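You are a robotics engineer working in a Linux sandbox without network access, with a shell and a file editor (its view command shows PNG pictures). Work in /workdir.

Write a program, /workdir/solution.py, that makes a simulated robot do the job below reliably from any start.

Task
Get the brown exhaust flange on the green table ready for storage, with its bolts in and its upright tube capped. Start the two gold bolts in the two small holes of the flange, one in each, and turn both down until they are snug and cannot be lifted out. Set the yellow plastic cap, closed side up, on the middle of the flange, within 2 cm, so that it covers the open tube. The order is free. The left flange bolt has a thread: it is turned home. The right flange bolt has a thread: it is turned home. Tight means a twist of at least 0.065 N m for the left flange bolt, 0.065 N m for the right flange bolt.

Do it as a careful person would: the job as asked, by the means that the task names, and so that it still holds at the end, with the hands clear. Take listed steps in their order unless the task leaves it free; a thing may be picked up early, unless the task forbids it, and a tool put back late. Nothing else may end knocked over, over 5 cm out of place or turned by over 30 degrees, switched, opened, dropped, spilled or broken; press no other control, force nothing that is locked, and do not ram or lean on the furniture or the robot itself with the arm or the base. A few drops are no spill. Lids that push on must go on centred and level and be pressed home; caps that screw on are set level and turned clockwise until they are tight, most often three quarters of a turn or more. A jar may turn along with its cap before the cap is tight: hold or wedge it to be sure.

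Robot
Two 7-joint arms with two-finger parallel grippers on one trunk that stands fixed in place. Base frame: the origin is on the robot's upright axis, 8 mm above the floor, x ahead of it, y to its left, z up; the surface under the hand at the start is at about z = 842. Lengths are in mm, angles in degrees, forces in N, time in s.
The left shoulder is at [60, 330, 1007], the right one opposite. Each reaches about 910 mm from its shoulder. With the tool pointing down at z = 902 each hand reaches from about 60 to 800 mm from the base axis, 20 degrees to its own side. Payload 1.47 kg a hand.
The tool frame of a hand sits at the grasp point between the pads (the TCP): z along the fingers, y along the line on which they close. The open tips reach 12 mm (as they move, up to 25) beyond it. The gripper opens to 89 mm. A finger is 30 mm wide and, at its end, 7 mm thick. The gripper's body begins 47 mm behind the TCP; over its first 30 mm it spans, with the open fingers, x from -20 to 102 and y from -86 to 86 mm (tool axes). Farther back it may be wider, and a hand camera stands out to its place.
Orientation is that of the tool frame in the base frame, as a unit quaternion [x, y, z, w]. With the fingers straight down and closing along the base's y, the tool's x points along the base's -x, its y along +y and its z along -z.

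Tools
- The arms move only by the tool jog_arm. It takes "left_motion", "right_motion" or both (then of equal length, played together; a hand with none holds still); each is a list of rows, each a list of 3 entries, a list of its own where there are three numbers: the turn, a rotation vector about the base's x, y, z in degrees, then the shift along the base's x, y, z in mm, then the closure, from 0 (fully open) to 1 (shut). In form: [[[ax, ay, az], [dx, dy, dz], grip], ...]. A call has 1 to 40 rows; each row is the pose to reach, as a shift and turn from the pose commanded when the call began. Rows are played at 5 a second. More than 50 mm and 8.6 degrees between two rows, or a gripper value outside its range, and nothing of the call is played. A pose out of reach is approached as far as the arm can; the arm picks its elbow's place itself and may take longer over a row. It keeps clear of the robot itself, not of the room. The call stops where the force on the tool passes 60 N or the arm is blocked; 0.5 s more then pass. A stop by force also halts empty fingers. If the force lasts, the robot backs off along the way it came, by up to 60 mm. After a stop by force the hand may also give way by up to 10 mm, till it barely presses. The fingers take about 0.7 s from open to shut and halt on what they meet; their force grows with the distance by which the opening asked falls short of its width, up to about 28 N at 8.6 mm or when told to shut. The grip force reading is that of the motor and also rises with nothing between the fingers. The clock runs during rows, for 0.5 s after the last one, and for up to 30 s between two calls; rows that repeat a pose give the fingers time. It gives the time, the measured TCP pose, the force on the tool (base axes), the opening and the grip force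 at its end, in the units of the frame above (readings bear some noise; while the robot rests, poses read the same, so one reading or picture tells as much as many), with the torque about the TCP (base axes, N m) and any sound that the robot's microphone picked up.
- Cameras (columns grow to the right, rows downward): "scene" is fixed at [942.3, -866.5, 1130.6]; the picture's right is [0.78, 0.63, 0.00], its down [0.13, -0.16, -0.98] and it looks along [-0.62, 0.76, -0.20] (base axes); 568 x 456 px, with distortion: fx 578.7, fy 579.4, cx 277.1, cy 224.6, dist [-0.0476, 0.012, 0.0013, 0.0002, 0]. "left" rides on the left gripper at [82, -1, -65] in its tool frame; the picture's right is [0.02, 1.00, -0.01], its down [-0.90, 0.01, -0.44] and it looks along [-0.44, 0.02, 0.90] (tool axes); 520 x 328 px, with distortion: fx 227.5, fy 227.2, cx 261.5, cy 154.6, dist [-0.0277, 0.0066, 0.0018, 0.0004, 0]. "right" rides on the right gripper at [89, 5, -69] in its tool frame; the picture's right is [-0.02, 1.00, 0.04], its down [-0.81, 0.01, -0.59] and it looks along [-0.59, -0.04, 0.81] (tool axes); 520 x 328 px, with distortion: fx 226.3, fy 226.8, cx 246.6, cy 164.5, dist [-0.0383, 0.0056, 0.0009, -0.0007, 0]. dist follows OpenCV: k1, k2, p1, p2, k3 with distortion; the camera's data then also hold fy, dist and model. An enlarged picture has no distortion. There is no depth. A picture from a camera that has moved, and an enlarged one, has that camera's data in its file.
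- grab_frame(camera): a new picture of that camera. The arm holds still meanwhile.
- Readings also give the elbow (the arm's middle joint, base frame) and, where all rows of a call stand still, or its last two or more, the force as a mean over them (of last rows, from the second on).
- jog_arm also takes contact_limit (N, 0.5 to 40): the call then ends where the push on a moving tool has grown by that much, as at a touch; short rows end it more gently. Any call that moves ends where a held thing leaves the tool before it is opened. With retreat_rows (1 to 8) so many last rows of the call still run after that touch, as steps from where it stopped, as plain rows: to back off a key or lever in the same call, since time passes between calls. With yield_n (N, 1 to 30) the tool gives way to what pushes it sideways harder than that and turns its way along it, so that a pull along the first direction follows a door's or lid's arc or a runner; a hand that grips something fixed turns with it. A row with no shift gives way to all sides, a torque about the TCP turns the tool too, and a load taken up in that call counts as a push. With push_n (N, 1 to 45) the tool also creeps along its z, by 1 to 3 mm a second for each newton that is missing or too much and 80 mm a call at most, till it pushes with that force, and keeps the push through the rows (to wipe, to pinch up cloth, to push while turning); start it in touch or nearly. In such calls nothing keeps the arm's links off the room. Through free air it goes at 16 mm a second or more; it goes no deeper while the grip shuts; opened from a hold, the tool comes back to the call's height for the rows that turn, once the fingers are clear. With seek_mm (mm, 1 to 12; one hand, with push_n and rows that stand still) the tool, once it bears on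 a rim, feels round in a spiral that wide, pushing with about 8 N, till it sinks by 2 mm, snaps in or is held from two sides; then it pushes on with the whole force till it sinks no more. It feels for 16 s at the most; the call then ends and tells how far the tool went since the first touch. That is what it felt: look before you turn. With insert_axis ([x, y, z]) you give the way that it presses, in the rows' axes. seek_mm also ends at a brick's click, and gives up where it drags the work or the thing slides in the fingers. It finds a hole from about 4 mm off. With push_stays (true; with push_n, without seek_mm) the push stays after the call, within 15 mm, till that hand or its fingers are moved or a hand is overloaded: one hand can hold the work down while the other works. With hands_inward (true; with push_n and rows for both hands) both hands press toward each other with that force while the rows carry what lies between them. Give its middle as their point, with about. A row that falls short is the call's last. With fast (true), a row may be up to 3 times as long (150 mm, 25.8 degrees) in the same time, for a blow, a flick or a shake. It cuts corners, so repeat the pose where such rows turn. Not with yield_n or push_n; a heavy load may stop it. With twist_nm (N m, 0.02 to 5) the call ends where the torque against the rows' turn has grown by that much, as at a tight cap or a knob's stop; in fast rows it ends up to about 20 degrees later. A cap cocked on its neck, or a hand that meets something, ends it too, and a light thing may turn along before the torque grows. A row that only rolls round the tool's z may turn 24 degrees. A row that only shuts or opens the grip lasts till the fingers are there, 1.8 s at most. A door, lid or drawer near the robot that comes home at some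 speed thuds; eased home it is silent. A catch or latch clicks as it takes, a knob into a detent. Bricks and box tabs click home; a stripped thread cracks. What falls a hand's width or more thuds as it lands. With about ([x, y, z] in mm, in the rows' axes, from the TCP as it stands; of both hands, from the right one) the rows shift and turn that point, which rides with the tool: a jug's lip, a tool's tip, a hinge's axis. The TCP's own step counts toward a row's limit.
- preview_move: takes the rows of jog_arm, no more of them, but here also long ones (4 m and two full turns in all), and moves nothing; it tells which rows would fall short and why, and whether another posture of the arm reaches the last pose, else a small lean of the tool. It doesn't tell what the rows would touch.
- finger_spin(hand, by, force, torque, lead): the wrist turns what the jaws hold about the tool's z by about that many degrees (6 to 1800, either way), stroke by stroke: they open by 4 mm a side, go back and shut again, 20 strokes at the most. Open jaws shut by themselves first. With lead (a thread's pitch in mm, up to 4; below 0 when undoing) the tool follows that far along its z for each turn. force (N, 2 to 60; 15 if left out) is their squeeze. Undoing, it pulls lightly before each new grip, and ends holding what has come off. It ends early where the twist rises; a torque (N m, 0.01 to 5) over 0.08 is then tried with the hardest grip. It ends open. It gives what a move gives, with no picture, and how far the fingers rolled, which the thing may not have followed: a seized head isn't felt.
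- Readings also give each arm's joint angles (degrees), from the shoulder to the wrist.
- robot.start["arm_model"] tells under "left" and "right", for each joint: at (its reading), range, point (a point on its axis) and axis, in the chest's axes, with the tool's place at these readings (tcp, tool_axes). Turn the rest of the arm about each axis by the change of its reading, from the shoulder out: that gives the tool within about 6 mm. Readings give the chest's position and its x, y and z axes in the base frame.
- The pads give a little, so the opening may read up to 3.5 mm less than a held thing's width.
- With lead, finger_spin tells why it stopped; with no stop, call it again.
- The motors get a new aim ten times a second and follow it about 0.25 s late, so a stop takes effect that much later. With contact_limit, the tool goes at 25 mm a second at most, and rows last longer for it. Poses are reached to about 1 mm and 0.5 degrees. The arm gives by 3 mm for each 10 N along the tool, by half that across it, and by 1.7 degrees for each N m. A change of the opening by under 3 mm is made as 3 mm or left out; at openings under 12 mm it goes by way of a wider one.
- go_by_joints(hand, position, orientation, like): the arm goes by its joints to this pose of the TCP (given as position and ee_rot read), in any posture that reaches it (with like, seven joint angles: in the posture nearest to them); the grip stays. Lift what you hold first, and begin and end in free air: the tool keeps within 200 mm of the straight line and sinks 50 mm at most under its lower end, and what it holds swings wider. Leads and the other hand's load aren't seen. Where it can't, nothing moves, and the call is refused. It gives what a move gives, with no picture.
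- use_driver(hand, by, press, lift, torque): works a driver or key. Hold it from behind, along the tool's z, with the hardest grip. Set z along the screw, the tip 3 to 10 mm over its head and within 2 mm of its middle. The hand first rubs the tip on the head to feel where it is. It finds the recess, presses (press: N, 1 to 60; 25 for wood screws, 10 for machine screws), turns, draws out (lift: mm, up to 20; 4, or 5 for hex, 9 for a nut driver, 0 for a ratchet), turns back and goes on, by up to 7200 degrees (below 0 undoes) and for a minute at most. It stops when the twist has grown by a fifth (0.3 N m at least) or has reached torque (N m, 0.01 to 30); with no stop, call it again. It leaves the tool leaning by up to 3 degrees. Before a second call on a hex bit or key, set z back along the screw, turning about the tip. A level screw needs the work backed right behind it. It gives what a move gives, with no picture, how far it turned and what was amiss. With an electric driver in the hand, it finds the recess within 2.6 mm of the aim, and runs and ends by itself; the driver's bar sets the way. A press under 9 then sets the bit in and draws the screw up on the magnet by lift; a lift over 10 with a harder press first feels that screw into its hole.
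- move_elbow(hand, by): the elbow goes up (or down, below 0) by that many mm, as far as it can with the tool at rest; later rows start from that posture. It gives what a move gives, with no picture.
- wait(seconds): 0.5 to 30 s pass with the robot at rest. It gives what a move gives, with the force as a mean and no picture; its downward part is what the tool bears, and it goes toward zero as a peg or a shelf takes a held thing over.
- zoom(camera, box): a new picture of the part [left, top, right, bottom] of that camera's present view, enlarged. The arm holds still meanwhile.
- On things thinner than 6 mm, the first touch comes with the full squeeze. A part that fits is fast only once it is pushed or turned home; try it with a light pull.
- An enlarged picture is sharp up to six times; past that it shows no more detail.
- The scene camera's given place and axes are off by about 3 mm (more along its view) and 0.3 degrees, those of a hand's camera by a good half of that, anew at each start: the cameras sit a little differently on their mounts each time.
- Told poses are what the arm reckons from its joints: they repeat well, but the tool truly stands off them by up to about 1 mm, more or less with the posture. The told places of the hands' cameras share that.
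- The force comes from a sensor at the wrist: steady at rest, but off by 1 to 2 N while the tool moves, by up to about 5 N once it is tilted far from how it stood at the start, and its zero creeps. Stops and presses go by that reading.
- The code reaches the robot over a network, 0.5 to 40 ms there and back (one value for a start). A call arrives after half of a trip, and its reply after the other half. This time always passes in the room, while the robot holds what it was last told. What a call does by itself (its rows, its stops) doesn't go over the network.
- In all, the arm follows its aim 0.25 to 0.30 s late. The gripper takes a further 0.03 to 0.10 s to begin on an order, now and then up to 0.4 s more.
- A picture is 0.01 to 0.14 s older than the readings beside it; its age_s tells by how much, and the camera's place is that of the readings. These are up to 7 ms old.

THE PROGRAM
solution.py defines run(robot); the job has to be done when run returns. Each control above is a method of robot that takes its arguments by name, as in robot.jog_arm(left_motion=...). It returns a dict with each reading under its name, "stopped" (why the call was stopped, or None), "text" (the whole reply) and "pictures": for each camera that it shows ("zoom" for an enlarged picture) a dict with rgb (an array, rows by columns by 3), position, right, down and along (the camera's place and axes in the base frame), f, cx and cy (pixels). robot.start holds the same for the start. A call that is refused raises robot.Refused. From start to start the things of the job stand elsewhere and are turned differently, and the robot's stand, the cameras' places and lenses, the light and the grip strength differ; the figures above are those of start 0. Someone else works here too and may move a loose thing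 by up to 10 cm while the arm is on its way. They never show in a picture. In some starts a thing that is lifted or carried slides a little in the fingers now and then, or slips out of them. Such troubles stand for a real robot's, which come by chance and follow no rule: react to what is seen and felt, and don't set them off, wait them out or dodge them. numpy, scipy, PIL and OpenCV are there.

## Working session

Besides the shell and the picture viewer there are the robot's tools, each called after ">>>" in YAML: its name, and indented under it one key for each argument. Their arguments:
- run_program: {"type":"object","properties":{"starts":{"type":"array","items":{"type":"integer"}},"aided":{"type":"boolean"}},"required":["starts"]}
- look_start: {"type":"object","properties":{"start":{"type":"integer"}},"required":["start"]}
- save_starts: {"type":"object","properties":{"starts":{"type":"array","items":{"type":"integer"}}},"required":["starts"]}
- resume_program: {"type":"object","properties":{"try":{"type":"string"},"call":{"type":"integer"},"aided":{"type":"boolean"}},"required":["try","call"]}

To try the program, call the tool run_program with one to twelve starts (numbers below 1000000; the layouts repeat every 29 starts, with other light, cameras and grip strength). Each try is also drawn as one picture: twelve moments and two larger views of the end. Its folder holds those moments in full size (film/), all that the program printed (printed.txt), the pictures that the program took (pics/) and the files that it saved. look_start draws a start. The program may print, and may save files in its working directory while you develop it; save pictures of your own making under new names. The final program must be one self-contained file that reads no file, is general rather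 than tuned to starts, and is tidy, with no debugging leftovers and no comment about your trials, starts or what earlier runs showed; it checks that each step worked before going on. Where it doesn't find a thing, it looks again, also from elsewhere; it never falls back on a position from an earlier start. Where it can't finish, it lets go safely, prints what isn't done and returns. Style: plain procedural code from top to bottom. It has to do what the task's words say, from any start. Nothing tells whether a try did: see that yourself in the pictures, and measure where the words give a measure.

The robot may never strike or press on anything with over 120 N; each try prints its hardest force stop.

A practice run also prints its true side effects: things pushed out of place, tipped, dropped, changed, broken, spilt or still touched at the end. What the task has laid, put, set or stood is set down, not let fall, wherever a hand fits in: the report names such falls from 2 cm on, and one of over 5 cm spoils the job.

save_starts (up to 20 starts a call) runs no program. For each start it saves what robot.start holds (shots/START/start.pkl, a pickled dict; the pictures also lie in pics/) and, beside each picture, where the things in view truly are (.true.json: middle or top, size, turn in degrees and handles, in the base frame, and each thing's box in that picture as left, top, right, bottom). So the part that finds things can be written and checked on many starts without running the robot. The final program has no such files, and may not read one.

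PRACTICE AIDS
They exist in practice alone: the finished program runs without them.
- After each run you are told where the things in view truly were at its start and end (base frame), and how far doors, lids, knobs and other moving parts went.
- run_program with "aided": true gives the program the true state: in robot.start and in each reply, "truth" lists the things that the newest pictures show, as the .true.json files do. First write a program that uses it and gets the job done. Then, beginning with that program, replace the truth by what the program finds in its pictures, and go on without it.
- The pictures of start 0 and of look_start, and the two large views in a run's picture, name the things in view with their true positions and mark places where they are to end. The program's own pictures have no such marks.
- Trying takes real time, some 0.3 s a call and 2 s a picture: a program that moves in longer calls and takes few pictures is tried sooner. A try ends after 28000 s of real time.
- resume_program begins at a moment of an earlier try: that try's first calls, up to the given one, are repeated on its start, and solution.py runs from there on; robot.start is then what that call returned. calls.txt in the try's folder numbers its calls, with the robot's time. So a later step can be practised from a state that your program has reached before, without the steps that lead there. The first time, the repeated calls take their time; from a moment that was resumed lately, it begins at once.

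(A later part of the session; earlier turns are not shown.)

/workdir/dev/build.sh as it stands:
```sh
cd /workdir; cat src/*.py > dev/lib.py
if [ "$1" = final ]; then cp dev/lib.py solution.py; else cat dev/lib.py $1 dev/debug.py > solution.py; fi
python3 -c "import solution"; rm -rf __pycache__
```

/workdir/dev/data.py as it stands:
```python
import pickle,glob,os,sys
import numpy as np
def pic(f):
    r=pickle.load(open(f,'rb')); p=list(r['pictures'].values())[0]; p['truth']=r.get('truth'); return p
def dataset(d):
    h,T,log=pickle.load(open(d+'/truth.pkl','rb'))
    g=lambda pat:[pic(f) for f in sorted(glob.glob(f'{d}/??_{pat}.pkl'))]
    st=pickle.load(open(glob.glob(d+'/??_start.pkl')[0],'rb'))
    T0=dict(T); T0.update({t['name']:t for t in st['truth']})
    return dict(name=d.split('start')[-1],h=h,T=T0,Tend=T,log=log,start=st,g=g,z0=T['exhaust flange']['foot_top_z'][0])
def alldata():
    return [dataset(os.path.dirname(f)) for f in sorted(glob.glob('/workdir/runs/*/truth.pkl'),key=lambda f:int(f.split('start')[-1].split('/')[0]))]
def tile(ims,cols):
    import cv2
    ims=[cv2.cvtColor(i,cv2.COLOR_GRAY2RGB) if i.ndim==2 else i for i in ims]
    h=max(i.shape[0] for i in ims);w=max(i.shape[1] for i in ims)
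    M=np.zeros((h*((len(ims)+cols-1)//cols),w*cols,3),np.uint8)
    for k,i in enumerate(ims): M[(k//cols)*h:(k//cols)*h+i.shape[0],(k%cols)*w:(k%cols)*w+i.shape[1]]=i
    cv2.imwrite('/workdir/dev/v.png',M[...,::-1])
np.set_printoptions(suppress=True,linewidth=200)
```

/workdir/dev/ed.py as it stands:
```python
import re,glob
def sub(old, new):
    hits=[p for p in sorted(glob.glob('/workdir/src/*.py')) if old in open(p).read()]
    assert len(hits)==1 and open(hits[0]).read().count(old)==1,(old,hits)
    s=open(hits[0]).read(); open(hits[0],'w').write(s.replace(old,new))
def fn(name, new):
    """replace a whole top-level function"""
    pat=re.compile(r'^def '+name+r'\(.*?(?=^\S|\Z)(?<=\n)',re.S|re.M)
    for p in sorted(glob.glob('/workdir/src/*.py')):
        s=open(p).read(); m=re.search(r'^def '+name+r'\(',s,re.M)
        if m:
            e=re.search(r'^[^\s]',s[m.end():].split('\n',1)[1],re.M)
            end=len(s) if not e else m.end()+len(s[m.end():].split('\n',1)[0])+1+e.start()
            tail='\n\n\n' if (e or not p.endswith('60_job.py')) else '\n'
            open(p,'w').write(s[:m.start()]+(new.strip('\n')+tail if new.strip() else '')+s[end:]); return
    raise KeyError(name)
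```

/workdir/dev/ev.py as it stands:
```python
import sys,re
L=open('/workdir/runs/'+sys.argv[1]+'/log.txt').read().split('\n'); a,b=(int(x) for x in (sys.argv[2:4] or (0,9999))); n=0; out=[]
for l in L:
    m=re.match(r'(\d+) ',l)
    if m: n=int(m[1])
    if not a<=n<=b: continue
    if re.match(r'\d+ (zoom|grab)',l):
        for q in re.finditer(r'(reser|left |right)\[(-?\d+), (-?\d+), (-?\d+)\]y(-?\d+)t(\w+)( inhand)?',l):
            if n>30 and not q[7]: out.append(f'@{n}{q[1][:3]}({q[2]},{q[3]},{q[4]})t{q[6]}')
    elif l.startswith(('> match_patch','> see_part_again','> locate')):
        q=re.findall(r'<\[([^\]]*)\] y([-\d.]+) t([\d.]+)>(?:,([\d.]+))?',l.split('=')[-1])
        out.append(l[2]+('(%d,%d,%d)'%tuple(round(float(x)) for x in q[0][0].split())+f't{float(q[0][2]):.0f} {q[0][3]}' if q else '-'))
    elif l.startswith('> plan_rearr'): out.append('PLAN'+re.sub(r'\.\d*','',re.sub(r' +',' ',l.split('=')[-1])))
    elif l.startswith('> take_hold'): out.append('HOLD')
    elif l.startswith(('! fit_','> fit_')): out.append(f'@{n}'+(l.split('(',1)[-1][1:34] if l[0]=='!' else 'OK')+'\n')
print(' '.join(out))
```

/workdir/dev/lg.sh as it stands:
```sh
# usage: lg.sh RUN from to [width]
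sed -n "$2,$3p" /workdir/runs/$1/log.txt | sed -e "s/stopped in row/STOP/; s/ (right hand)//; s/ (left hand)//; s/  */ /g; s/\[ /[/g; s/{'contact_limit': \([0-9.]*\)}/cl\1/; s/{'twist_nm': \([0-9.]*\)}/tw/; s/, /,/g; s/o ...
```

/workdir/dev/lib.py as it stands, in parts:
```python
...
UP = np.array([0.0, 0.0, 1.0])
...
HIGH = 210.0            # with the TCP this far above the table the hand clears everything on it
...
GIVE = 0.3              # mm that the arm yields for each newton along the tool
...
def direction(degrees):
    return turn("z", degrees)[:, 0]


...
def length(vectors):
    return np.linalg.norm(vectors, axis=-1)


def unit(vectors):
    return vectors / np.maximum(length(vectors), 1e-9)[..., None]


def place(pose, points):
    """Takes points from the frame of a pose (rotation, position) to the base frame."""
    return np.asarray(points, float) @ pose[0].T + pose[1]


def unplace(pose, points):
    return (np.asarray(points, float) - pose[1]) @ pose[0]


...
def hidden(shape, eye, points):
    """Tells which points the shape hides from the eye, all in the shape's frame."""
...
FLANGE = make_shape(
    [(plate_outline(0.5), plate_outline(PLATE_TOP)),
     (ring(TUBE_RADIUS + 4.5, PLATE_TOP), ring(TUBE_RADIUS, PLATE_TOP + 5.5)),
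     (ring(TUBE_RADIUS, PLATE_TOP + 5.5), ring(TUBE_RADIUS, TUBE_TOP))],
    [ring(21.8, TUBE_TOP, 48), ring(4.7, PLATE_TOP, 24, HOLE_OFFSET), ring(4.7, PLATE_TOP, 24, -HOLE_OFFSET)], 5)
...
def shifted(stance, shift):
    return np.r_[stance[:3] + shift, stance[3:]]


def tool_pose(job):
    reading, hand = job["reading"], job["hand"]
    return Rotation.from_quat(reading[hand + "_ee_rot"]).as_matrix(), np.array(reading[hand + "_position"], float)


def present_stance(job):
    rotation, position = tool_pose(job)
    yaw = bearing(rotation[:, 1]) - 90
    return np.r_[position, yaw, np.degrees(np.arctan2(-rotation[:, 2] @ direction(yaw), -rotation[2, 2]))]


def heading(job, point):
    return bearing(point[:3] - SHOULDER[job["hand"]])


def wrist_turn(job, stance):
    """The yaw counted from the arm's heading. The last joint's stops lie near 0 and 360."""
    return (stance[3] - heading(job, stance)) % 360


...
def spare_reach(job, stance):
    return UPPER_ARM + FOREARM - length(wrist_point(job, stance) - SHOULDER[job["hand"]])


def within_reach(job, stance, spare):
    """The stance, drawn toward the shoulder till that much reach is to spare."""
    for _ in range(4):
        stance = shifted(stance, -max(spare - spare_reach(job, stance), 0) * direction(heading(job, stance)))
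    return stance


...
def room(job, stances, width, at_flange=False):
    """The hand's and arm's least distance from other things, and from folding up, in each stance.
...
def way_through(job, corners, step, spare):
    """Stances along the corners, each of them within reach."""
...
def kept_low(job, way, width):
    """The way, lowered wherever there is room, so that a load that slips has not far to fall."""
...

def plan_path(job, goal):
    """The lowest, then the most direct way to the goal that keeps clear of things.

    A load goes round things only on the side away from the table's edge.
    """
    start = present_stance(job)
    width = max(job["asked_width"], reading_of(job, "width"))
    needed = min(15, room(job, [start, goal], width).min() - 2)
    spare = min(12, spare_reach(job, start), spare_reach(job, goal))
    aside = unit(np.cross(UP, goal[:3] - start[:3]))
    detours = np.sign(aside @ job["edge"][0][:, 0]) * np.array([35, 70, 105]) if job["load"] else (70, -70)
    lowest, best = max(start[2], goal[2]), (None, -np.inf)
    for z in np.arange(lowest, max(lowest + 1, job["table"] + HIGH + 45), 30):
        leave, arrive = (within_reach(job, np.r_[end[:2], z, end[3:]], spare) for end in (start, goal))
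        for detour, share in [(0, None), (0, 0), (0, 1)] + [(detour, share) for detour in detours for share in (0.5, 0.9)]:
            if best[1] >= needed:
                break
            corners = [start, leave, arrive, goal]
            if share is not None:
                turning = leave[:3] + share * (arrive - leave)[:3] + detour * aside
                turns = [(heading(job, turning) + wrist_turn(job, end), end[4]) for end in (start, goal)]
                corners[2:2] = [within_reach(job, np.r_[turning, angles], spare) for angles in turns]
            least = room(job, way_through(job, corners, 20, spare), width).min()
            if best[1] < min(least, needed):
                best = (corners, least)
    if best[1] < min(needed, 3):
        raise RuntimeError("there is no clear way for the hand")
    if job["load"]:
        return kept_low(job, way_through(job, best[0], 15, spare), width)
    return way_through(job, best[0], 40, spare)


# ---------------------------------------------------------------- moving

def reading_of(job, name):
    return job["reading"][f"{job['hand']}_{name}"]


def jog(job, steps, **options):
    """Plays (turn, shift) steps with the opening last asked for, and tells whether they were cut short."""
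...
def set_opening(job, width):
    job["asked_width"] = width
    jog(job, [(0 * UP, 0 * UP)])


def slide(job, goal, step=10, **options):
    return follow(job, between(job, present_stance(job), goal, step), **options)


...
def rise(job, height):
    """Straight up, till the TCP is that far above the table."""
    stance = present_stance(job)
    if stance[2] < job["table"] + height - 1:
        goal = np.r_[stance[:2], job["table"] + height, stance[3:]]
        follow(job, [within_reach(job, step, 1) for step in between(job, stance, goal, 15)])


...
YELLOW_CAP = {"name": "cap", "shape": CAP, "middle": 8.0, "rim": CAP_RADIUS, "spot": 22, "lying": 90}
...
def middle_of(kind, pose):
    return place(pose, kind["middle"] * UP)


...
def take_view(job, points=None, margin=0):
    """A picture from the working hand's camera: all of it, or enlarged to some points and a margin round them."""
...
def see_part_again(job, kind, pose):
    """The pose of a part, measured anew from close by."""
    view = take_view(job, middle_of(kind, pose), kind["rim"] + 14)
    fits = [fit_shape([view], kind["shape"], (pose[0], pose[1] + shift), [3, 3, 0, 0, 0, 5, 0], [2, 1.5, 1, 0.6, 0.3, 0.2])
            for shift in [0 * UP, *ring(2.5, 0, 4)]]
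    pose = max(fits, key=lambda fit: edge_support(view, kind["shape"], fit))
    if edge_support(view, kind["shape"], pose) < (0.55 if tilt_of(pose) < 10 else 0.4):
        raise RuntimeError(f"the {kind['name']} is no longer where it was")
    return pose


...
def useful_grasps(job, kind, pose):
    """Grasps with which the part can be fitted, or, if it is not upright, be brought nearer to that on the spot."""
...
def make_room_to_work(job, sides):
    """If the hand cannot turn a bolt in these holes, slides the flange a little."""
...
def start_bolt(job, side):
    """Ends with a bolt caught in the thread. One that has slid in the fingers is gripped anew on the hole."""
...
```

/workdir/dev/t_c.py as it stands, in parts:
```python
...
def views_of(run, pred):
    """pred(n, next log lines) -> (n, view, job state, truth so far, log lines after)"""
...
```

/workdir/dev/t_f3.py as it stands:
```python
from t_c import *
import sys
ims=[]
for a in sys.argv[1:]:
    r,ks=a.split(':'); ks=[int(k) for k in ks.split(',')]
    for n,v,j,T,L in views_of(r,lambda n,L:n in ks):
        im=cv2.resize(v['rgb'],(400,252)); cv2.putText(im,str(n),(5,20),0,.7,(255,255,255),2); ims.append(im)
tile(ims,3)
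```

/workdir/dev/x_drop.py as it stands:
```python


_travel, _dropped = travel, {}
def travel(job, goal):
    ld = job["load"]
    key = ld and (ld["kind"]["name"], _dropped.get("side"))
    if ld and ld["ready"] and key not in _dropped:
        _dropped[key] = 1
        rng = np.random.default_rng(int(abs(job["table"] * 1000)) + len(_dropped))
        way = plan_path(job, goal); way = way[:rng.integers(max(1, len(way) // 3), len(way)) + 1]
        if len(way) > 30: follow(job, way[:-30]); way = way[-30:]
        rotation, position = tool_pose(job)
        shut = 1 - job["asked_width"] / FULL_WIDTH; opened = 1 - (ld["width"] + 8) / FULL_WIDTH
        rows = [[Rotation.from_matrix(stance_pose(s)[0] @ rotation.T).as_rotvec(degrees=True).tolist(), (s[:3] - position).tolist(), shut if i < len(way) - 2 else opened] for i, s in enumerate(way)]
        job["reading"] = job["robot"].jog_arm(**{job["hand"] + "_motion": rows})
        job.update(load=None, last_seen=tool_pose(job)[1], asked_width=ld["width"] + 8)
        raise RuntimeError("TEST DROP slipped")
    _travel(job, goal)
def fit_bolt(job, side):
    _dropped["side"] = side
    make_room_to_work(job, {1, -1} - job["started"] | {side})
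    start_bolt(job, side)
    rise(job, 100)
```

```bash
cd /workdir; python3 dev/ev.py 024_start9 150 999 | cut -c1-700; n=$(grep -n "no clear way" runs/024_start9/log.txt | head -1 | cut -d: -f1); sh dev/lg.sh 024_start9 $((n-4)) $((n+22)) 110 | grep -v "^[0-9]* [0-9.]* r3 "; grep "cylinder" runs/024_start9/log.txt | cut -c1-150; echo; grep "^\(19[4-9]\|20[0-4]\|12[6-9]\|13[01]\) " runs/024_start21/log.txt | sed -e 's/  */ /g; s/ Mz [-0-9.]*//; s/ q \[.*//' | cut -c1-130; python3 dev/t_f3.py 024_start21:132,164,204 024_start13:86,109,137
```

```text
@157OK
 @159lef(659,-228,882)t0 @159rig(723,-134,883)t0 m(679,-360,874)t90 0.41 m(704,-255,848)t0 0.45 m(543,-206,874)t90 0.36 m(666,-369,848)t0 0.93 @168there is no clear way for the han
 m(666,-369,848)t0 0.94 m(666,-370,848)t0 0.96 m(665,-369,848)t3 0.96 @176there is no clear way for the han
 m(666,-370,848)t0 0.96 m(666,-370,848)t0 0.94 m(666,-369,848)t1 0.97 s(666,-370,848)t0  s(667,-369,848)t0  HOLD @194TEST DROP slipped')
 @200res(664,-342,855)t180 m(663,-341,848)t0 0.95 m(663,-342,848)t0 0.95 m(663,-342,847)t2 0.96 s(664,-342,848)t0  s(664,-342,848)t0  HOLD @224res(691,-180,910)t180 m(691,-181,902)t0 0.94 @225OK

166 grab_frame right 
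167 239.9 r6 [670.1 -368.5 1058. 56.4 0. ] F [0.3,0.1,0.3] Mz 0.0 w 24.7 
168 zoom 
> match_patches . [21] [7] = (<[665.7 -369.1 847.5] y41.7 t0.0>,0.93) 
! take_hold RuntimeError('there is no clear way for the hand')
! fit_cap RuntimeError('there is no clear way for the hand')
169 242.3 wai r1 {'seconds': 1} [670.7 -367.6 1057.7 56.4 0. ] F [0.0,0.1,-0.1] Mz -0.01 w 24.7 
170 243.7 r4 [666. -369.7 1057.9 86.3 -0.1] F [0.2,0.0,0.3] Mz -0.01 w 69.6 
171 grab_frame right 
172 244.8 r2 [669.2 -367.4 1056.6 86.3 -0.1] F [0.1,0.0,-0.1] Mz 0.0 w 69.6 
173 zoom 
> match_patches . [21] [7] = (<[665.7 -369.3 847.5] y22.3 t0.0>,0.94) 
174 247.9 r8 [668.1 -366.7 1057.1 -221. 0.1] F [0.1,0.1,0.0] Mz 0.0 w 69.6 
175 249.9 r7 [665.7 -370.1 1057.4 -168.5 -0. ] F [0.4,0.0,0.5] Mz 0.01 w 69.6 
176 zoom 
> match_patches . [21] [7] = (<[665.7 -369.5 847.5] y2.0 t0.0>,0.96) 
> match_patches . [111] [7] = (<[665.2 -369.2 847.7] y16.7 t2.8>,0.96) 
! take_hold RuntimeError('there is no clear way for the hand')
! fit_cap RuntimeError('there is no clear way for the hand')
177 252.7 wai r1 {'seconds': 1} [665.8 -369.6 1057.4 -168.6 -0. ] F [0.5,-0.1,0.1] Mz 0.01 w 69.6 
178 254.3 r1 [665.3 -370.6 1057.4 -168.6 -0. ] F [0.3,-0.1,0.1] Mz 0.0 w 69.6 
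179 grab_frame right 
180 255.2 r1 [663.5 -367.3 1057.6 -168.6 -0.1] F [0.5,-0.3,0.0] Mz -0.01 w 69.6 
181 zoom 
> match_patches . [21] [7] = (<[665.8 -369.5 847.5] y0.5 t0.0>,0.96) 
182 258.7 r14 [666. -369. 1057.7 86.3 0. ] F [0.5,0.0,-0.1] Mz 0.01 w 69.6 
183 zoom 
> search_cylinder_head [ 664.9 -277.3 1086.6] 849.81 = (<[ 433.9 -484.3  849.8] y48.0 t0.0>,0.65) 

126 178.7 jog l8 [ 41.6 822.7 889.7 -112.4 9.8] F [-0.2, -0.3, -0.1] w 32.9
127 180.8 jog l8 [-59.7 883.5 889.2 -75. 10.3] F [-0.8, -0.1, -0.4] w 32.5
128 184.3 jog l23 {'contact_limit': 3} [-59.9 883.4 881.5 -75.1 10.3] F [-0.3, -0.1, 0.8] w 32.5
129 185.7 jog l1 [-59.9 883.4 881.5 -75.1 10.3] F [-0.5, -0.3, 0.4] w 48.7
130 187.0 jog l4 [-59.9 883.8 932. -75.1 9.9] F [-0.9, 0.0, 0.1] w 48.7
131 188.8 jog l6 [ -59.8 882. 1062.7 -77.7 0.2] F [-0.5, -0.2, 0.3] w 48.7
194 270.5 jog l5 [ 11.6 872.6 890.2 -85. 6.3] F [0.0, -0.2, -0.4] w 23.9
195 272.0 jog l5 [ 20.8 855.4 891.2 -118.7 27.5] F [-0.3, -0.4, 0.0] w 23.9
196 273.6 jog l5 [ 33.4 838.3 890.5 -153. 48.2] F [-0.5, -0.2, 0.0] w 23.9
197 275.1 jog l5 [ 40.4 823.5 885.6 -179.9 65.3] F [-0.6, -0.2, -0.4] w 23.9
198 278.8 jog l24 {'contact_limit': 3} [ 40.5 824.1 877.6 -179.8 65.3] F [-0.5, 0.1, 0.5] w 23.9
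199 279.7 jog l1 [ 40.5 824.1 877.5 -179.8 65.3] F [-0.2, -0.4, -0.3] w 39.7
200 281.1 jog l4 [ 40.5 823.9 927.4 -179.9 65.3] F [-0.1, -0.5, -0.4] w 39.7
201 282.8 jog l5 [ 42.8 823.8 1063. -180.3 57.7] F [0.0, 0.0, 0.3] w 39.7
202 284.1 jog l4 [ 51.4 824.9 1062.6 -179.9 29. ] F [-0.2, -0.2, -0.2] w 39.7
203 285.5 jog l4 [ 62.2 824.3 1063. -180.1 0.1] F [0.0, -0.4, 0.2] w 39.7
204 grab_frame left right[60, 824, 868]y-28t0
```

View /workdir/dev/v.png

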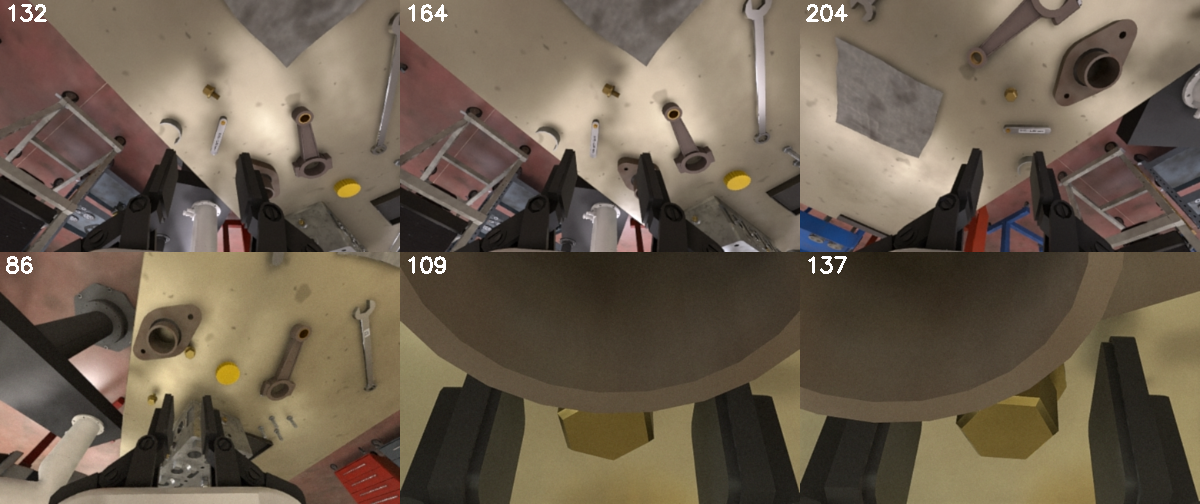

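```bash
cd /workdir/dev; python3 - <<'E'
from ed import *
fn('plan_path','''
def plan_path(job, goal):
    """The lowest, then the most direct way to the goal that keeps clear of things.

    Only near its ends may it be as tight as they are. A load goes round things
    only on the side away from the table's edge.
    """
    start = present_stance(job)
    width = max(job["asked_width"], reading_of(job, "width"))
    at_ends = room(job, [start, goal], width) - 2
    spare = min(12, spare_reach(job, start), spare_reach(job, goal))
    aside = unit(np.cross(UP, goal[:3] - start[:3]))
    detours = np.sign(aside @ job["edge"][0][:, 0]) * np.array([35, 70, 105]) if job["load"] else (70, -70)

    def shortfall(corners):
        way = np.array(way_through(job, corners, 20, spare))
        gaps, from_ends = room(job, way, width), length(way[:, None, :2] - [start[:2], goal[:2]])
        if gaps.min() < min(*at_ends, 3):
            return np.inf
        return max(((at_ends + 0.4 * from_ends).min(1).clip(None, 15) - gaps).max(), 0)

    lowest, best = max(start[2], goal[2]), (None, np.inf)
    for z in np.arange(lowest, max(lowest + 1, job["table"] + HIGH + 65), 30):
        leave, arrive = (within_reach(job, np.r_[end[:2], z, end[3:]], spare) for end in (start, goal))
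        for detour, share in [(0, None), (0, 0), (0, 1)] + [(detour, share) for detour in detours for share in (0.5, 0.9)]:
            if best[1] == 0:
                break
            corners = [start, leave, arrive, goal]
            if share is not None:
                turning = leave[:3] + share * (arrive - leave)[:3] + detour * aside
                turns = [(heading(job, turning) + wrist_turn(job, end), end[4]) for end in (start, goal)]
                corners[2:2] = [within_reach(job, np.r_[turning, angles], spare) for angles in turns]
            best = min(best, (corners, shortfall(corners)), key=lambda option: option[1])
    if best[0] is None:
        raise RuntimeError("there is no clear way for the hand")
    if job["load"]:
        return kept_low(job, way_through(job, best[0], 15, spare), width)
    return way_through(job, best[0], 40, spare)
''')
sub('''    """The pose of a part, measured anew from close by."""
    view = take_view(job, middle_of(kind, pose), kind["rim"] + 14)
''','''    """The pose of a part, measured anew from close by unless the flange hides it."""
    view = take_view(job, middle_of(kind, pose), kind["rim"] + 14)
    eye, points = (unplace(job["flange"], spots) for spots in (view["pose"][1], place(pose, kind["shape"]["points"])))
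    if hidden(FLANGE, eye, points).mean() > 0.35:
        return pose
''')
E
cat > t_nw.py <<'E'
from t_c import *
(n,v,j,T,L),=views_of('024_start9',lambda n,L:n==168)
job=dict(j,started={1,-1},tight=set(),clutter=cKDTree(np.zeros((1,2))),berth=2,setbacks=0,asked_width=69.2)
job['reading']={'right_ee_rot':Rotation.from_matrix(v['tool'][0]).as_quat(),'right_position':v['tool'][1],'right_width':24.7}
pose=(np.eye(3),np.array([665.7,-369.1,847.5]))
for g in useful_grasps(job,YELLOW_CAP,pose)[:4]:
    up=[within_reach(job,shifted(g,z*UP),min(12,spare_reach(job,shifted(g,30*UP)))) for z in range(0,241,30)]
    print(g,wrist_turn(job,g).round(),room(job,up,69.2),[round(length((u-g)[:2])) for u in up])
    try: print(len(plan_path(job,shifted(g,30*UP))))
    except Exception as e: print(e)
print(room(job,[present_stance(job)],69.2),present_stance(job))
E
python3 t_nw.py; sh build.sh; python3 t_nw.py
```

```text
[ 663.4 -370.4  874.4  210.   -20. ] 214.0 [13.  17.5 18.  17.7 31.4 44.1 48.2 52.9 72.5] [0, 0, 0, 3, 14, 28, 43, 60, 79]
24
[ 664.9 -369.5  874.9  210.   -25. ] 214.0 [18.8 18.8 13.9 12.5 26.5 38.6 37.1 48.4 68.6] [0, 0, 8, 17, 29, 42, 56, 73, 92]
25
[ 663.1 -369.8  874.4  195.   -20. ] 199.0 [10.9 15.2 12.9  8.6 22.1 35.1 27.7 44.  66.1] [0, 0, 3, 13, 25, 38, 53, 71, 90]
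there is no clear way for the hand
[ 663.8 -371.   874.4  225.   -20. ] 229.0 [ 7.1  7.1  7.1 10.2 30.2 43.4 52.6 59.8 79.6] [0, 0, 0, 0, 0, 12, 27, 44, 63]
there is no clear way for the hand
[72.6] [ 670.1 -368.5 1058.    56.4    0. ]
[ 663.4 -370.4  874.4  210.   -20. ] 214.0 [13.  17.5 18.  17.7 31.4 44.1 48.2 52.9 72.5] [0, 0, 0, 3, 14, 28, 43, 60, 79]
24
[ 664.9 -369.5  874.9  210.   -25. ] 214.0 [18.8 18.8 13.9 12.5 26.5 38.6 37.1 48.4 68.6] [0, 0, 8, 17, 29, 42, 56, 73, 92]
25
[ 663.1 -369.8  874.4  195.   -20. ] 199.0 [10.9 15.2 12.9  8.6 22.1 35.1 27.7 44.  66.1] [0, 0, 3, 13, 25, 38, 53, 71, 90]
there is no clear way for the hand
[ 663.8 -371.   874.4  225.   -20. ] 229.0 [ 7.1  7.1  7.1 10.2 30.2 43.4 52.6 59.8 79.6] [0, 0, 0, 0, 0, 12, 27, 44, 63]
there is no clear way for the hand
[72.6] [ 670.1 -368.5 1058.    56.4    0. ]
```

```bash
cd /workdir/dev; python3 - <<'E'
from ed import *
sub('''        leave, arrive = (within_reach(job, np.r_[end[:2], z, end[3:]], spare) for end in (start, goal))
''','''        leave, arrive = (np.r_[end[:2], z, end[3:]] for end in (start, goal))
''')
sub('''[within_reach(job, np.r_[turning, angles], spare) for angles in turns]''','''[np.r_[turning, angles] for angles in turns]''')
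E
sh build.sh dev/x_drop.py; python3 t_nw.py | cut -c1-60; grep "^\(19[2-4]\) " ../runs/024_start9/log.txt | sed -e 's/  */ /g; s/ Mz [-0-9.]*//; s/ q \[.*//' | cut -c1-130; python3 t_f3.py 024_start9:183,202,204,205,206
```

```text
[ 663.4 -370.4  874.4  210.   -20. ] 214.0 [13.  17.5 18.  1
24
[ 664.9 -369.5  874.9  210.   -25. ] 214.0 [18.8 18.8 13.9 1
28
[ 663.1 -369.8  874.4  195.   -20. ] 199.0 [10.9 15.2 12.9  
26
[ 663.8 -371.   874.4  225.   -20. ] 229.0 [ 7.1  7.1  7.1 1
26
[72.6] [ 670.1 -368.5 1058.    56.4    0. ]
192 271.1 jog r1 [ 661.9 -369.9 873.9 -165.1 -15.4] F [0.1, 0.2, 0.7] w 53.3
193 272.1 jog r2 [ 661.6 -370. 881.9 -165.1 -15.4] F [0.0, 0.3, 0.3] w 53.3
194 276.2 jog r15 [ 685.2 -206.6 937.2 -228.4 -15.1] F [0.1, 0.0, 0.0] w 61.9
```

View /workdir/dev/v.png

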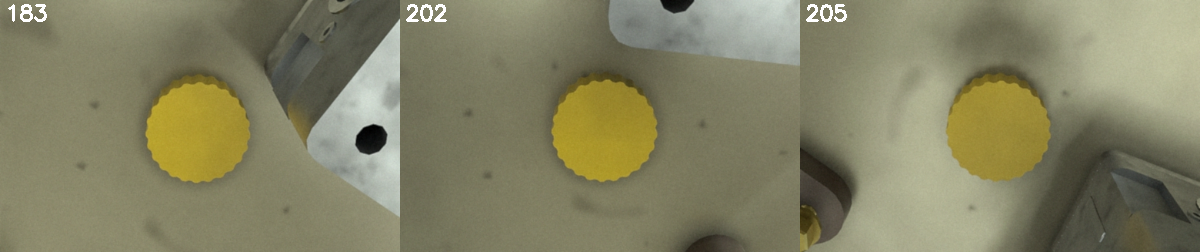

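>>> run_program:
  starts: [21,1,10,14]
  aided: true

```text
start 21: the simulator could not run this start; take another

start 1: the simulator could not run this start; take another

start 10: the simulator could not run this start; take another

start 14: the simulator could not run this start; take another
```

```bash
cd /workdir; python3 -c "import solution; print('imports', callable(solution.run))"; rm -rf __pycache__; ls runs | tail -5; df -h /workdir | tail -1; du -sh runs
```

```text
imports True
024_start16
024_start18
024_start21
024_start9
025_start21
/dev/vda        252G  3.1G   79G   4% /
1.6G	runs
```

>>> run_program:
  starts: [2]
  aided: true

```text
start 2: the program ran to its end; ended at 239 s after 173 calls; force stops 0; side effects: none; picture: runs/026_start2/film.png
truly, at the start (base frame, mm): exhaust flange middle [600.0, -226.0, 869.0], turned -116.0 degrees; reservoir cap middle [645.0, -461.0, 850.0], turned -75.0 degrees; fourth spark plug middle [528.0, -512.0, 979.0], turned 38.0 degrees; third spark plug middle [455.0, -568.0, 979.0], turned 38.0 degrees; second spark plug middle [382.0, -624.0, 979.0], turned 38.0 degrees; cylinder head middle [394.0, -564.0, 904.0], turned 38.0 degrees; first spark plug middle [309.0, -680.0, 979.0], turned 38.0 degrees; left flange bolt middle [457.0, -286.0, 857.0], turned -45.0 degrees; right flange bolt middle [627.0, -357.0, 857.0], turned -45.0 degrees; bolt dish middle [603.0, -642.0, 851.0], turned 33.0 degrees; m-ten bolt middle [688.0, -543.0, 860.0], turned 49.0 degrees; m-ten bolt middle [728.0, -516.0, 860.0], turned 49.0 degrees; m-ten bolt middle [732.0, -598.0, 860.0], turned 69.0 degrees; m-ten bolt middle [763.0, -546.0, 860.0], turned 17.0 degrees; bucket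 tappet middle [536.0, -835.0, 857.0], turned 54.0 degrees
truly, at the end (base frame, mm): exhaust flange middle [599.0, -227.0, 869.0], turned -116.0 degrees; reservoir cap middle [599.0, -227.0, 905.0], turned -44.0 degrees; left flange bolt middle [574.0, -278.0, 877.0], turned -109.0 degrees; right flange bolt middle [625.0, -176.0, 877.0], turned 100.0 degrees; feeler gauge middle [692.0, -141.0, 847.0], turned 77.0 degrees; fourth spark plug middle [528.0, -512.0, 979.0], turned 38.0 degrees; connecting rod middle [831.0, -344.0, 853.0], turned 62.0 degrees; bearing shell middle [732.0, 10.0, 851.0], turned 42.0 degrees; m-ten bolt middle [728.0, -516.0, 860.0], turned 49.0 degrees; third spark plug middle [455.0, -568.0, 979.0], turned 38.0 degrees; m-ten bolt middle [688.0, -543.0, 860.0], turned 49.0 degrees; m-ten bolt middle [763.0, -546.0, 860.0], turned 17.0 degrees; cylinder head middle [394.0, -564.0, 904.0], turned 38.0 degrees; m-ten bolt middle [732.0, -598.0, 860.0], turned 69.0 degrees
the far bolt: TEST DROP slipped
the near bolt: TEST DROP slipped
the cap: TEST DROP slipped
done
```

>>> run_program:
  starts: [50,30,39,43]
  aided: true

```text
start 50: the program ran to its end; ended at 403 s after 312 calls; force stops 0; side effects: none; picture: runs/027_start50/film.png
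truly, at the start (base frame, mm): exhaust flange middle [110.0, 697.0, 880.0], turned 147.0 degrees; reservoir cap middle [341.0, 723.0, 861.0], turned -78.0 degrees; feeler gauge middle [14.0, 780.0, 859.0], turned -133.0 degrees; connecting rod middle [169.0, 820.0, 864.0], turned 129.0 degrees; right flange bolt middle [255.0, 711.0, 868.0], turned 48.0 degrees; bearing shell middle [-114.0, 783.0, 863.0], turned 130.0 degrees; fourth spark plug middle [351.0, 581.0, 990.0], turned 148.0 degrees; left flange bolt middle [194.0, 537.0, 868.0], turned 48.0 degrees; spanner middle [258.0, 955.0, 856.0], turned 124.0 degrees
truly, at the end (base frame, mm): exhaust flange middle [110.0, 699.0, 880.0], turned 146.0 degrees; reservoir cap middle [109.0, 699.0, 916.0], turned -15.0 degrees; right flange bolt middle [62.0, 731.0, 888.0], turned 174.0 degrees; left flange bolt middle [157.0, 667.0, 888.0], turned 159.0 degrees; feeler gauge middle [14.0, 780.0, 859.0], turned -133.0 degrees; connecting rod middle [173.0, 820.0, 864.0], turned 131.0 degrees; fourth spark plug middle [351.0, 581.0, 990.0], turned 148.0 degrees; bearing shell middle [-114.0, 783.0, 863.0], turned 130.0 degrees; spanner middle [258.0, 955.0, 856.0], turned 124.0 degrees; third spark plug middle [428.0, 532.0, 990.0], turned 148.0 degrees; m-ten bolt middle [405.0, 828.0, 871.0], turned 100.0 degrees; m-ten bolt middle [456.0, 796.0, 871.0], turned 122.0 degrees; m-ten bolt middle [444.0, 851.0, 871.0], turned 168.0 degrees; cylinder head middle [446.0, 473.0, 915.0], turned 148.0 degrees
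the far bolt: TEST DROP slipped
the near bolt: TEST DROP slipped
the cap: TEST DROP slipped
done

start 30: the program ran to its end; ended at 301 s after 219 calls; force stops 0; side effects: none; picture: runs/027_start30/film.png
truly, at the start (base frame, mm): exhaust flange middle [641.0, -59.0, 881.0], turned 22.0 degrees; reservoir cap middle [606.0, -434.0, 862.0], turned -115.0 degrees; third spark plug middle [444.0, -417.0, 991.0], turned 46.0 degrees; fourth spark plug middle [508.0, -351.0, 991.0], turned 46.0 degrees; second spark plug middle [380.0, -483.0, 991.0], turned 46.0 degrees; cylinder head middle [384.0, -422.0, 916.0], turned 46.0 degrees; left flange bolt middle [509.0, -165.0, 869.0], turned -41.0 degrees; first spark plug middle [316.0, -549.0, 991.0], turned 46.0 degrees
truly, at the end (base frame, mm): exhaust flange middle [631.0, -65.0, 881.0], turned 23.0 degrees; reservoir cap middle [630.0, -65.0, 917.0], turned -86.0 degrees; left flange bolt middle [578.0, -88.0, 889.0], turned 110.0 degrees; right flange bolt middle [683.0, -43.0, 889.0], turned 110.0 degrees; feeler gauge middle [744.0, 1.0, 859.0], turned -28.0 degrees; fourth spark plug middle [508.0, -351.0, 991.0], turned 46.0 degrees; bearing shell middle [824.0, 97.0, 863.0], turned -132.0 degrees; connecting rod middle [868.0, -223.0, 865.0], turned 51.0 degrees; m-ten bolt middle [804.0, -374.0, 872.0], turned 20.0 degrees; third spark plug middle [444.0, -417.0, 991.0], turned 46.0 degrees; m-ten bolt middle [753.0, -413.0, 872.0], turned 22.0 degrees; m-ten bolt middle [825.0, -420.0, 872.0], turned 89.0 degrees
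the far bolt: TEST DROP slipped
the near bolt: TEST DROP slipped
the cap: TEST DROP slipped
done

start 39: the program ran to its end; ended at 238 s after 171 calls; force stops 0; side effects: none; picture: runs/027_start39/film.png
truly, at the start (base frame, mm): exhaust flange middle [615.0, -214.0, 872.0], turned -1.0 degrees; reservoir cap middle [706.0, -443.0, 852.0], turned -99.0 degrees; third spark plug middle [438.0, -500.0, 981.0], turned 24.0 degrees; second spark plug middle [354.0, -538.0, 981.0], turned 24.0 degrees; fourth spark plug middle [522.0, -463.0, 981.0], turned 24.0 degrees; first spark plug middle [270.0, -576.0, 981.0], turned 24.0 degrees; cylinder head middle [380.0, -483.0, 907.0], turned 24.0 degrees; left flange bolt middle [496.0, -271.0, 860.0], turned -50.0 degrees; bolt dish middle [627.0, -649.0, 853.0], turned 17.0 degrees; tappet tray middle [397.0, -789.0, 855.0], turned 24.0 degrees; bucket tappet middle [479.0, -803.0, 859.0], turned 22.0 degrees; right flange bolt middle [660.0, -355.0, 860.0], turned -50.0 degrees; bearing shell middle [788.0, 9.0, 854.0], turned 76.0 degrees; bucket tappet middle [436.0, -825.0, 859.0], turned 25.0 degrees; m-ten bolt middle [715.0, -553.0, 862.0], turned 13.0 degrees; bucket tappet middle [390.0, -843.0, 859.0], turned 24.0 degrees
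truly, at the end (base frame, mm): exhaust flange middle [615.0, -214.0, 872.0], turned -1.0 degrees; reservoir cap middle [615.0, -214.0, 907.0], turned 146.0 degrees; left flange bolt middle [558.0, -213.0, 879.0], turned 154.0 degrees; right flange bolt middle [672.0, -215.0, 879.0], turned 155.0 degrees; fourth spark plug middle [522.0, -463.0, 981.0], turned 24.0 degrees; connecting rod middle [797.0, -310.0, 855.0], turned 54.0 degrees; feeler gauge middle [857.0, -167.0, 849.0], turned 126.0 degrees; third spark plug middle [438.0, -500.0, 981.0], turned 24.0 degrees; bearing shell middle [788.0, 9.0, 854.0], turned 76.0 degrees; cylinder head middle [380.0, -483.0, 907.0], turned 24.0 degrees; m-ten bolt middle [742.0, -518.0, 862.0], turned 94.0 degrees; m-ten bolt middle [715.0, -553.0, 862.0], turned 13.0 degrees; second spark plug middle [354.0, -538.0, 981.0], turned 24.0 degrees; m-ten bolt middle [774.0, -559.0, 862.0], turned 15.0 degrees; spanner middle [920.0, -457.0, 848.0], turned -115.0 degrees
the far bolt: TEST DROP slipped
the near bolt: TEST DROP slipped
the cap: TEST DROP slipped
done

start 43: the program ran to its end; ended at 438 s after 309 calls; force stops 0; side effects: none; picture: runs/027_start43/film.png
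truly, at the start (base frame, mm): exhaust flange middle [579.0, -212.0, 874.0], turned 73.0 degrees; reservoir cap middle [618.0, -494.0, 854.0], turned 163.0 degrees; third spark plug middle [403.0, -554.0, 984.0], turned 42.0 degrees; second spark plug middle [335.0, -616.0, 984.0], turned 42.0 degrees; fourth spark plug middle [471.0, -492.0, 984.0], turned 42.0 degrees; first spark plug middle [266.0, -677.0, 984.0], turned 42.0 degrees; cylinder head middle [342.0, -555.0, 909.0], turned 42.0 degrees; left flange bolt middle [443.0, -283.0, 862.0], turned -50.0 degrees; bolt dish middle [551.0, -650.0, 855.0], turned 60.0 degrees; right flange bolt middle [606.0, -368.0, 862.0], turned -50.0 degrees
truly, at the end (base frame, mm): exhaust flange middle [577.0, -213.0, 874.0], turned 73.0 degrees; reservoir cap middle [577.0, -214.0, 909.0], turned -120.0 degrees; left flange bolt middle [593.0, -159.0, 882.0], turned -77.0 degrees; right flange bolt middle [561.0, -268.0, 882.0], turned 152.0 degrees; feeler gauge middle [711.0, -145.0, 852.0], turned 127.0 degrees; fourth spark plug middle [471.0, -492.0, 984.0], turned 42.0 degrees; connecting rod middle [784.0, -365.0, 857.0], turned 85.0 degrees; bearing shell middle [765.0, 4.0, 856.0], turned 101.0 degrees; third spark plug middle [403.0, -554.0, 984.0], turned 42.0 degrees; m-ten bolt middle [693.0, -546.0, 865.0], turned 21.0 degrees; m-ten bolt middle [664.0, -577.0, 865.0], turned 74.0 degrees; m-ten bolt middle [730.0, -570.0, 865.0], turned 49.0 degrees; cylinder head middle [342.0, -555.0, 909.0], turned 42.0 degrees
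the far bolt: TEST DROP slipped
the near bolt: TEST DROP slipped
the cap: TEST DROP slipped
done
```

```bash
cd /workdir; rm -rf dev/src_v4; cp -r src dev/src_v4; cat > dev/x_hover.py <<'E'


_see_load0, _dropped = see_load, {}
def see_load(job):
    ld = job["load"]
    key = (ld["kind"]["name"], _dropped.get("side"))
    _dropped[key] = _dropped.get(key, 0) + 1
    cap = key[0] == "cap"
    if _dropped[key] <= 1 + cap:
        rng = np.random.default_rng(int(abs(job["table"] * 1000)) + len(_dropped) + _dropped[key])
        far = (8 if _dropped[key] == 1 else 22) if cap else rng.uniform(0, 12)
        slide(job, shifted(present_stance(job), far * direction(rng.uniform(0, 360))))
        job.update(load=None, last_seen=tool_pose(job)[1])
        set_opening(job, ld["width"] + 8)
        raise RuntimeError("TEST DROP slipped")
    if cap:
        raise LookupError("TEST GIVE UP")
    _see_load0(job)
def fit_bolt(job, side):
    _dropped["side"] = side
    make_room_to_work(job, {1, -1} - job["started"] | {side})
    start_bolt(job, side)
    rise(job, 100)
E
sh dev/build.sh dev/x_hover.py
```

```text
(no output)
```

>>> run_program:
  starts: [3,6,17]
  aided: true

```text
start 3: the program ran to its end; ended at 415 s after 299 calls; force stops 0; side effects: none; picture: runs/028_start3/film.png
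truly, at the start (base frame, mm): exhaust flange middle [622.0, -197.0, 871.0], turned 163.0 degrees; reservoir cap middle [693.0, -459.0, 851.0], turned 17.0 degrees; fourth spark plug middle [469.0, -477.0, 980.0], turned 36.0 degrees; third spark plug middle [395.0, -531.0, 980.0], turned 36.0 degrees; second spark plug middle [321.0, -586.0, 980.0], turned 36.0 degrees; cylinder head middle [334.0, -526.0, 906.0], turned 36.0 degrees; left flange bolt middle [481.0, -255.0, 859.0], turned -48.0 degrees; first spark plug middle [247.0, -640.0, 980.0], turned 36.0 degrees; right flange bolt middle [646.0, -335.0, 859.0], turned -48.0 degrees; bearing shell middle [760.0, 25.0, 853.0], turned 85.0 degrees; bolt dish middle [622.0, -624.0, 852.0], turned 81.0 degrees; m-ten bolt middle [716.0, -539.0, 861.0], turned 52.0 degrees; m-ten bolt middle [746.0, -503.0, 861.0], turned 69.0 degrees
truly, at the end (base frame, mm): exhaust flange middle [621.0, -198.0, 871.0], turned 163.0 degrees; reservoir cap middle [644.0, -403.0, 851.0], turned 29.0 degrees; fourth spark plug middle [469.0, -477.0, 980.0], turned 36.0 degrees; m-ten bolt middle [746.0, -503.0, 861.0], turned 69.0 degrees; m-ten bolt middle [716.0, -539.0, 861.0], turned 52.0 degrees; connecting rod middle [778.0, -307.0, 854.0], turned 27.0 degrees; right flange bolt middle [675.0, -215.0, 878.0], turned 37.0 degrees; m-ten bolt middle [777.0, -548.0, 861.0], turned 19.0 degrees; m-ten bolt middle [735.0, -586.0, 861.0], turned 45.0 degrees; left flange bolt middle [566.0, -182.0, 878.0], turned 42.0 degrees; third spark plug middle [395.0, -531.0, 980.0], turned 36.0 degrees; bolt dish middle [622.0, -624.0, 852.0], turned 81.0 degrees; spanner middle [917.0, -442.0, 847.0], turned 21.0 degrees; feeler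 gauge middle [824.0, -162.0, 849.0], turned 56.0 degrees; cylinder head middle [334.0, -526.0, 906.0], turned 36.0 degrees; second spark plug middle [321.0, -586.0, 980.0], turned 36.0 degrees
the far bolt: TEST DROP slipped
the near bolt: TEST DROP slipped
the cap: TEST DROP slipped
the cap: TEST DROP slipped
the cap: TEST GIVE UP
the cap: TEST GIVE UP
the cap: TEST GIVE UP
not done: the cap

start 6: the program ran to its end; ended at 331 s after 246 calls; force stops 0; side effects: none; picture: runs/028_start6/film.png
truly, at the start (base frame, mm): exhaust flange middle [662.0, -122.0, 877.0], turned -116.0 degrees; reservoir cap middle [689.0, -421.0, 858.0], turned 36.0 degrees; third spark plug middle [448.0, -495.0, 987.0], turned 34.0 degrees; fourth spark plug middle [524.0, -443.0, 987.0], turned 34.0 degrees; second spark plug middle [372.0, -547.0, 987.0], turned 34.0 degrees; cylinder head middle [387.0, -488.0, 912.0], turned 34.0 degrees; left flange bolt middle [507.0, -225.0, 865.0], turned -45.0 degrees; first spark plug middle [296.0, -599.0, 987.0], turned 34.0 degrees; bearing shell middle [762.0, 28.0, 859.0], turned 49.0 degrees
truly, at the end (base frame, mm): exhaust flange middle [662.0, -122.0, 877.0], turned -116.0 degrees; reservoir cap middle [674.0, -104.0, 913.0], turned 84.0 degrees; left flange bolt middle [687.0, -71.0, 885.0], turned -12.0 degrees; right flange bolt middle [637.0, -174.0, 885.0], turned 100.0 degrees; bearing shell middle [762.0, 28.0, 859.0], turned 49.0 degrees; feeler gauge middle [839.0, -66.0, 855.0], turned 154.0 degrees; connecting rod middle [803.0, -264.0, 861.0], turned 32.0 degrees; fourth spark plug middle [524.0, -443.0, 987.0], turned 34.0 degrees; m-ten bolt middle [777.0, -455.0, 868.0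], turned 101.0 degrees; shop rag middle [1066.0, -78.0, 850.0], its own corners [[1099.0, -218.0, 850.0], [1204.0, -51.0, 851.0], [1036.0, 55.0, 850.0], [931.0, -112.0, 851.0]], 100% lying open
the far bolt: TEST DROP slipped
the near bolt: TEST DROP slipped
the cap: TEST DROP slipped
the cap: TEST DROP slipped
the cap: TEST GIVE UP
the cap: TEST GIVE UP
the cap: TEST GIVE UP
not done: the cap

start 17: the program ran to its end; ended at 348 s after 258 calls; force stops 0; side effects: none; picture: runs/028_start17/film.png
truly, at the start (base frame, mm): exhaust flange middle [648.0, -84.0, 876.0], turned -35.0 degrees; reservoir cap middle [723.0, -326.0, 857.0], turned 70.0 degrees; fourth spark plug middle [501.0, -428.0, 986.0], turned 44.0 degrees; third spark plug middle [436.0, -492.0, 986.0], turned 44.0 degrees; left flange bolt middle [475.0, -187.0, 864.0], turned -42.0 degrees; cylinder head middle [375.0, -496.0, 911.0], turned 44.0 degrees; second spark plug middle [370.0, -557.0, 986.0], turned 44.0 degrees; right flange bolt middle [649.0, -249.0, 864.0], turned -42.0 degrees; first spark plug middle [304.0, -621.0, 986.0], turned 44.0 degrees; feeler gauge middle [713.0, -14.0, 854.0], turned 136.0 degrees; bearing shell middle [740.0, 60.0, 858.0], turned 67.0 degrees
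truly, at the end (base frame, mm): exhaust flange middle [647.0, -86.0, 876.0], turned -33.0 degrees; reservoir cap middle [654.0, -69.0, 912.0], turned 96.0 degrees; left flange bolt middle [599.0, -55.0, 884.0], turned 52.0 degrees; right flange bolt middle [694.0, -118.0, 883.0], turned 46.0 degrees; feeler gauge middle [713.0, -14.0, 854.0], turned 136.0 degrees; bearing shell middle [740.0, 60.0, 858.0], turned 67.0 degrees; connecting rod middle [821.0, -153.0, 860.0], turned 68.0 degrees; fourth spark plug middle [501.0, -428.0, 986.0], turned 44.0 degrees; m-ten bolt middle [760.0, -404.0, 867.0], turned 71.0 degrees; shop rag middle [1024.0, -6.0, 849.0], its own corners [[1066.0, -144.0, 849.0], [1160.0, 29.0, 850.0], [986.0, 125.0, 849.0], [892.0, -48.0, 850.0]], 100% lying open; m-ten bolt middle [724.0, -443.0, 867.0], turned 89.0 degrees
the far bolt: TEST DROP slipped
the near bolt: TEST DROP slipped
the cap: TEST DROP slipped
the cap: TEST DROP slipped
the cap: TEST GIVE UP
the cap: TEST GIVE UP
the cap: TEST GIVE UP
not done: the cap
```

```bash
cd /workdir; for r in 3 6 17; do python3 dev/ev.py 028_start$r | sed -e 's/ [ms]([-0-9,]*)t[0-9]* [0-9.]*//g' | tr '\n' ' ' | cut -c1-1100; echo; echo ====; done
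```

```text
m(848,-270,843)t0 0.47 HOLD @51TEST DROP slipped')  @55rig(677,-214,879)t0 HOLD @86OK  @88rig(676,-215,878)t0 HOLD @103TEST DROP slipped')  @107lef(573,-181,879)t0 HOLD @133OK  @136rig(675,-215,878)t0 @136lef(566,-182,878)t0 HOLD @151TEST DROP slipped')  @155res(628,-193,906)t0 HOLD @172TEST DROP slipped')  @176res(652,-139,870)t90 PLAN ([ 654 -129 883 75 0 ],53,[ 580 -352 883 330 0 ])  HOLD @211res(576,-344,870)t90 PLAN ([ 586 -355 879 132 -30 ],53,[ 645 -413 867 270 60 ])  HOLD @254res(645,-404,851)t0 HOLD @268TEST GIVE UP')  @277TEST GIVE UP')  @286TEST GIVE UP')  

====
m(875,-225,881)t180 0.45 HOLD @54TEST DROP slipped')  @58lef(677,-71,885)t0 HOLD @87OK  @89lef(687,-71,885)t0 HOLD @102TEST DROP slipped')  @106rig(629,-177,885)t0 HOLD @133OK  @135rig(637,-174,885)t0 @135lef(687,-71,885)t0 HOLD @150TEST DROP slipped')  @155res(654,-122,913)t0 HOLD @171TEST DROP slipped')  @175res(675,-104,913)t0 HOLD @215TEST GIVE UP')  @224TEST GIVE UP')  @233TEST GIVE UP')  

====
m(840,-74,864)t102 0.45 HOLD @50TEST DROP slipped')  @54rig(695,-117,885)t0 HOLD @82OK  @84rig(695,-117,883)t0 HOLD @100TEST DROP slipped')  @106lef(602,-52,885)t0 HOLD @121rig(695,-118,883)t0 @135OK  @137rig(694,-118,883)t0 @137lef(599,-55,884)t0 HOLD @154TEST DROP slipped')  @158res(641,-91,912)t0 HOLD @215TEST DROP slipped')  @219res(654,-69,912)t0 HOLD @231TEST GIVE UP')  @238TEST GIVE UP')  @246TEST GIVE UP')  

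====
```

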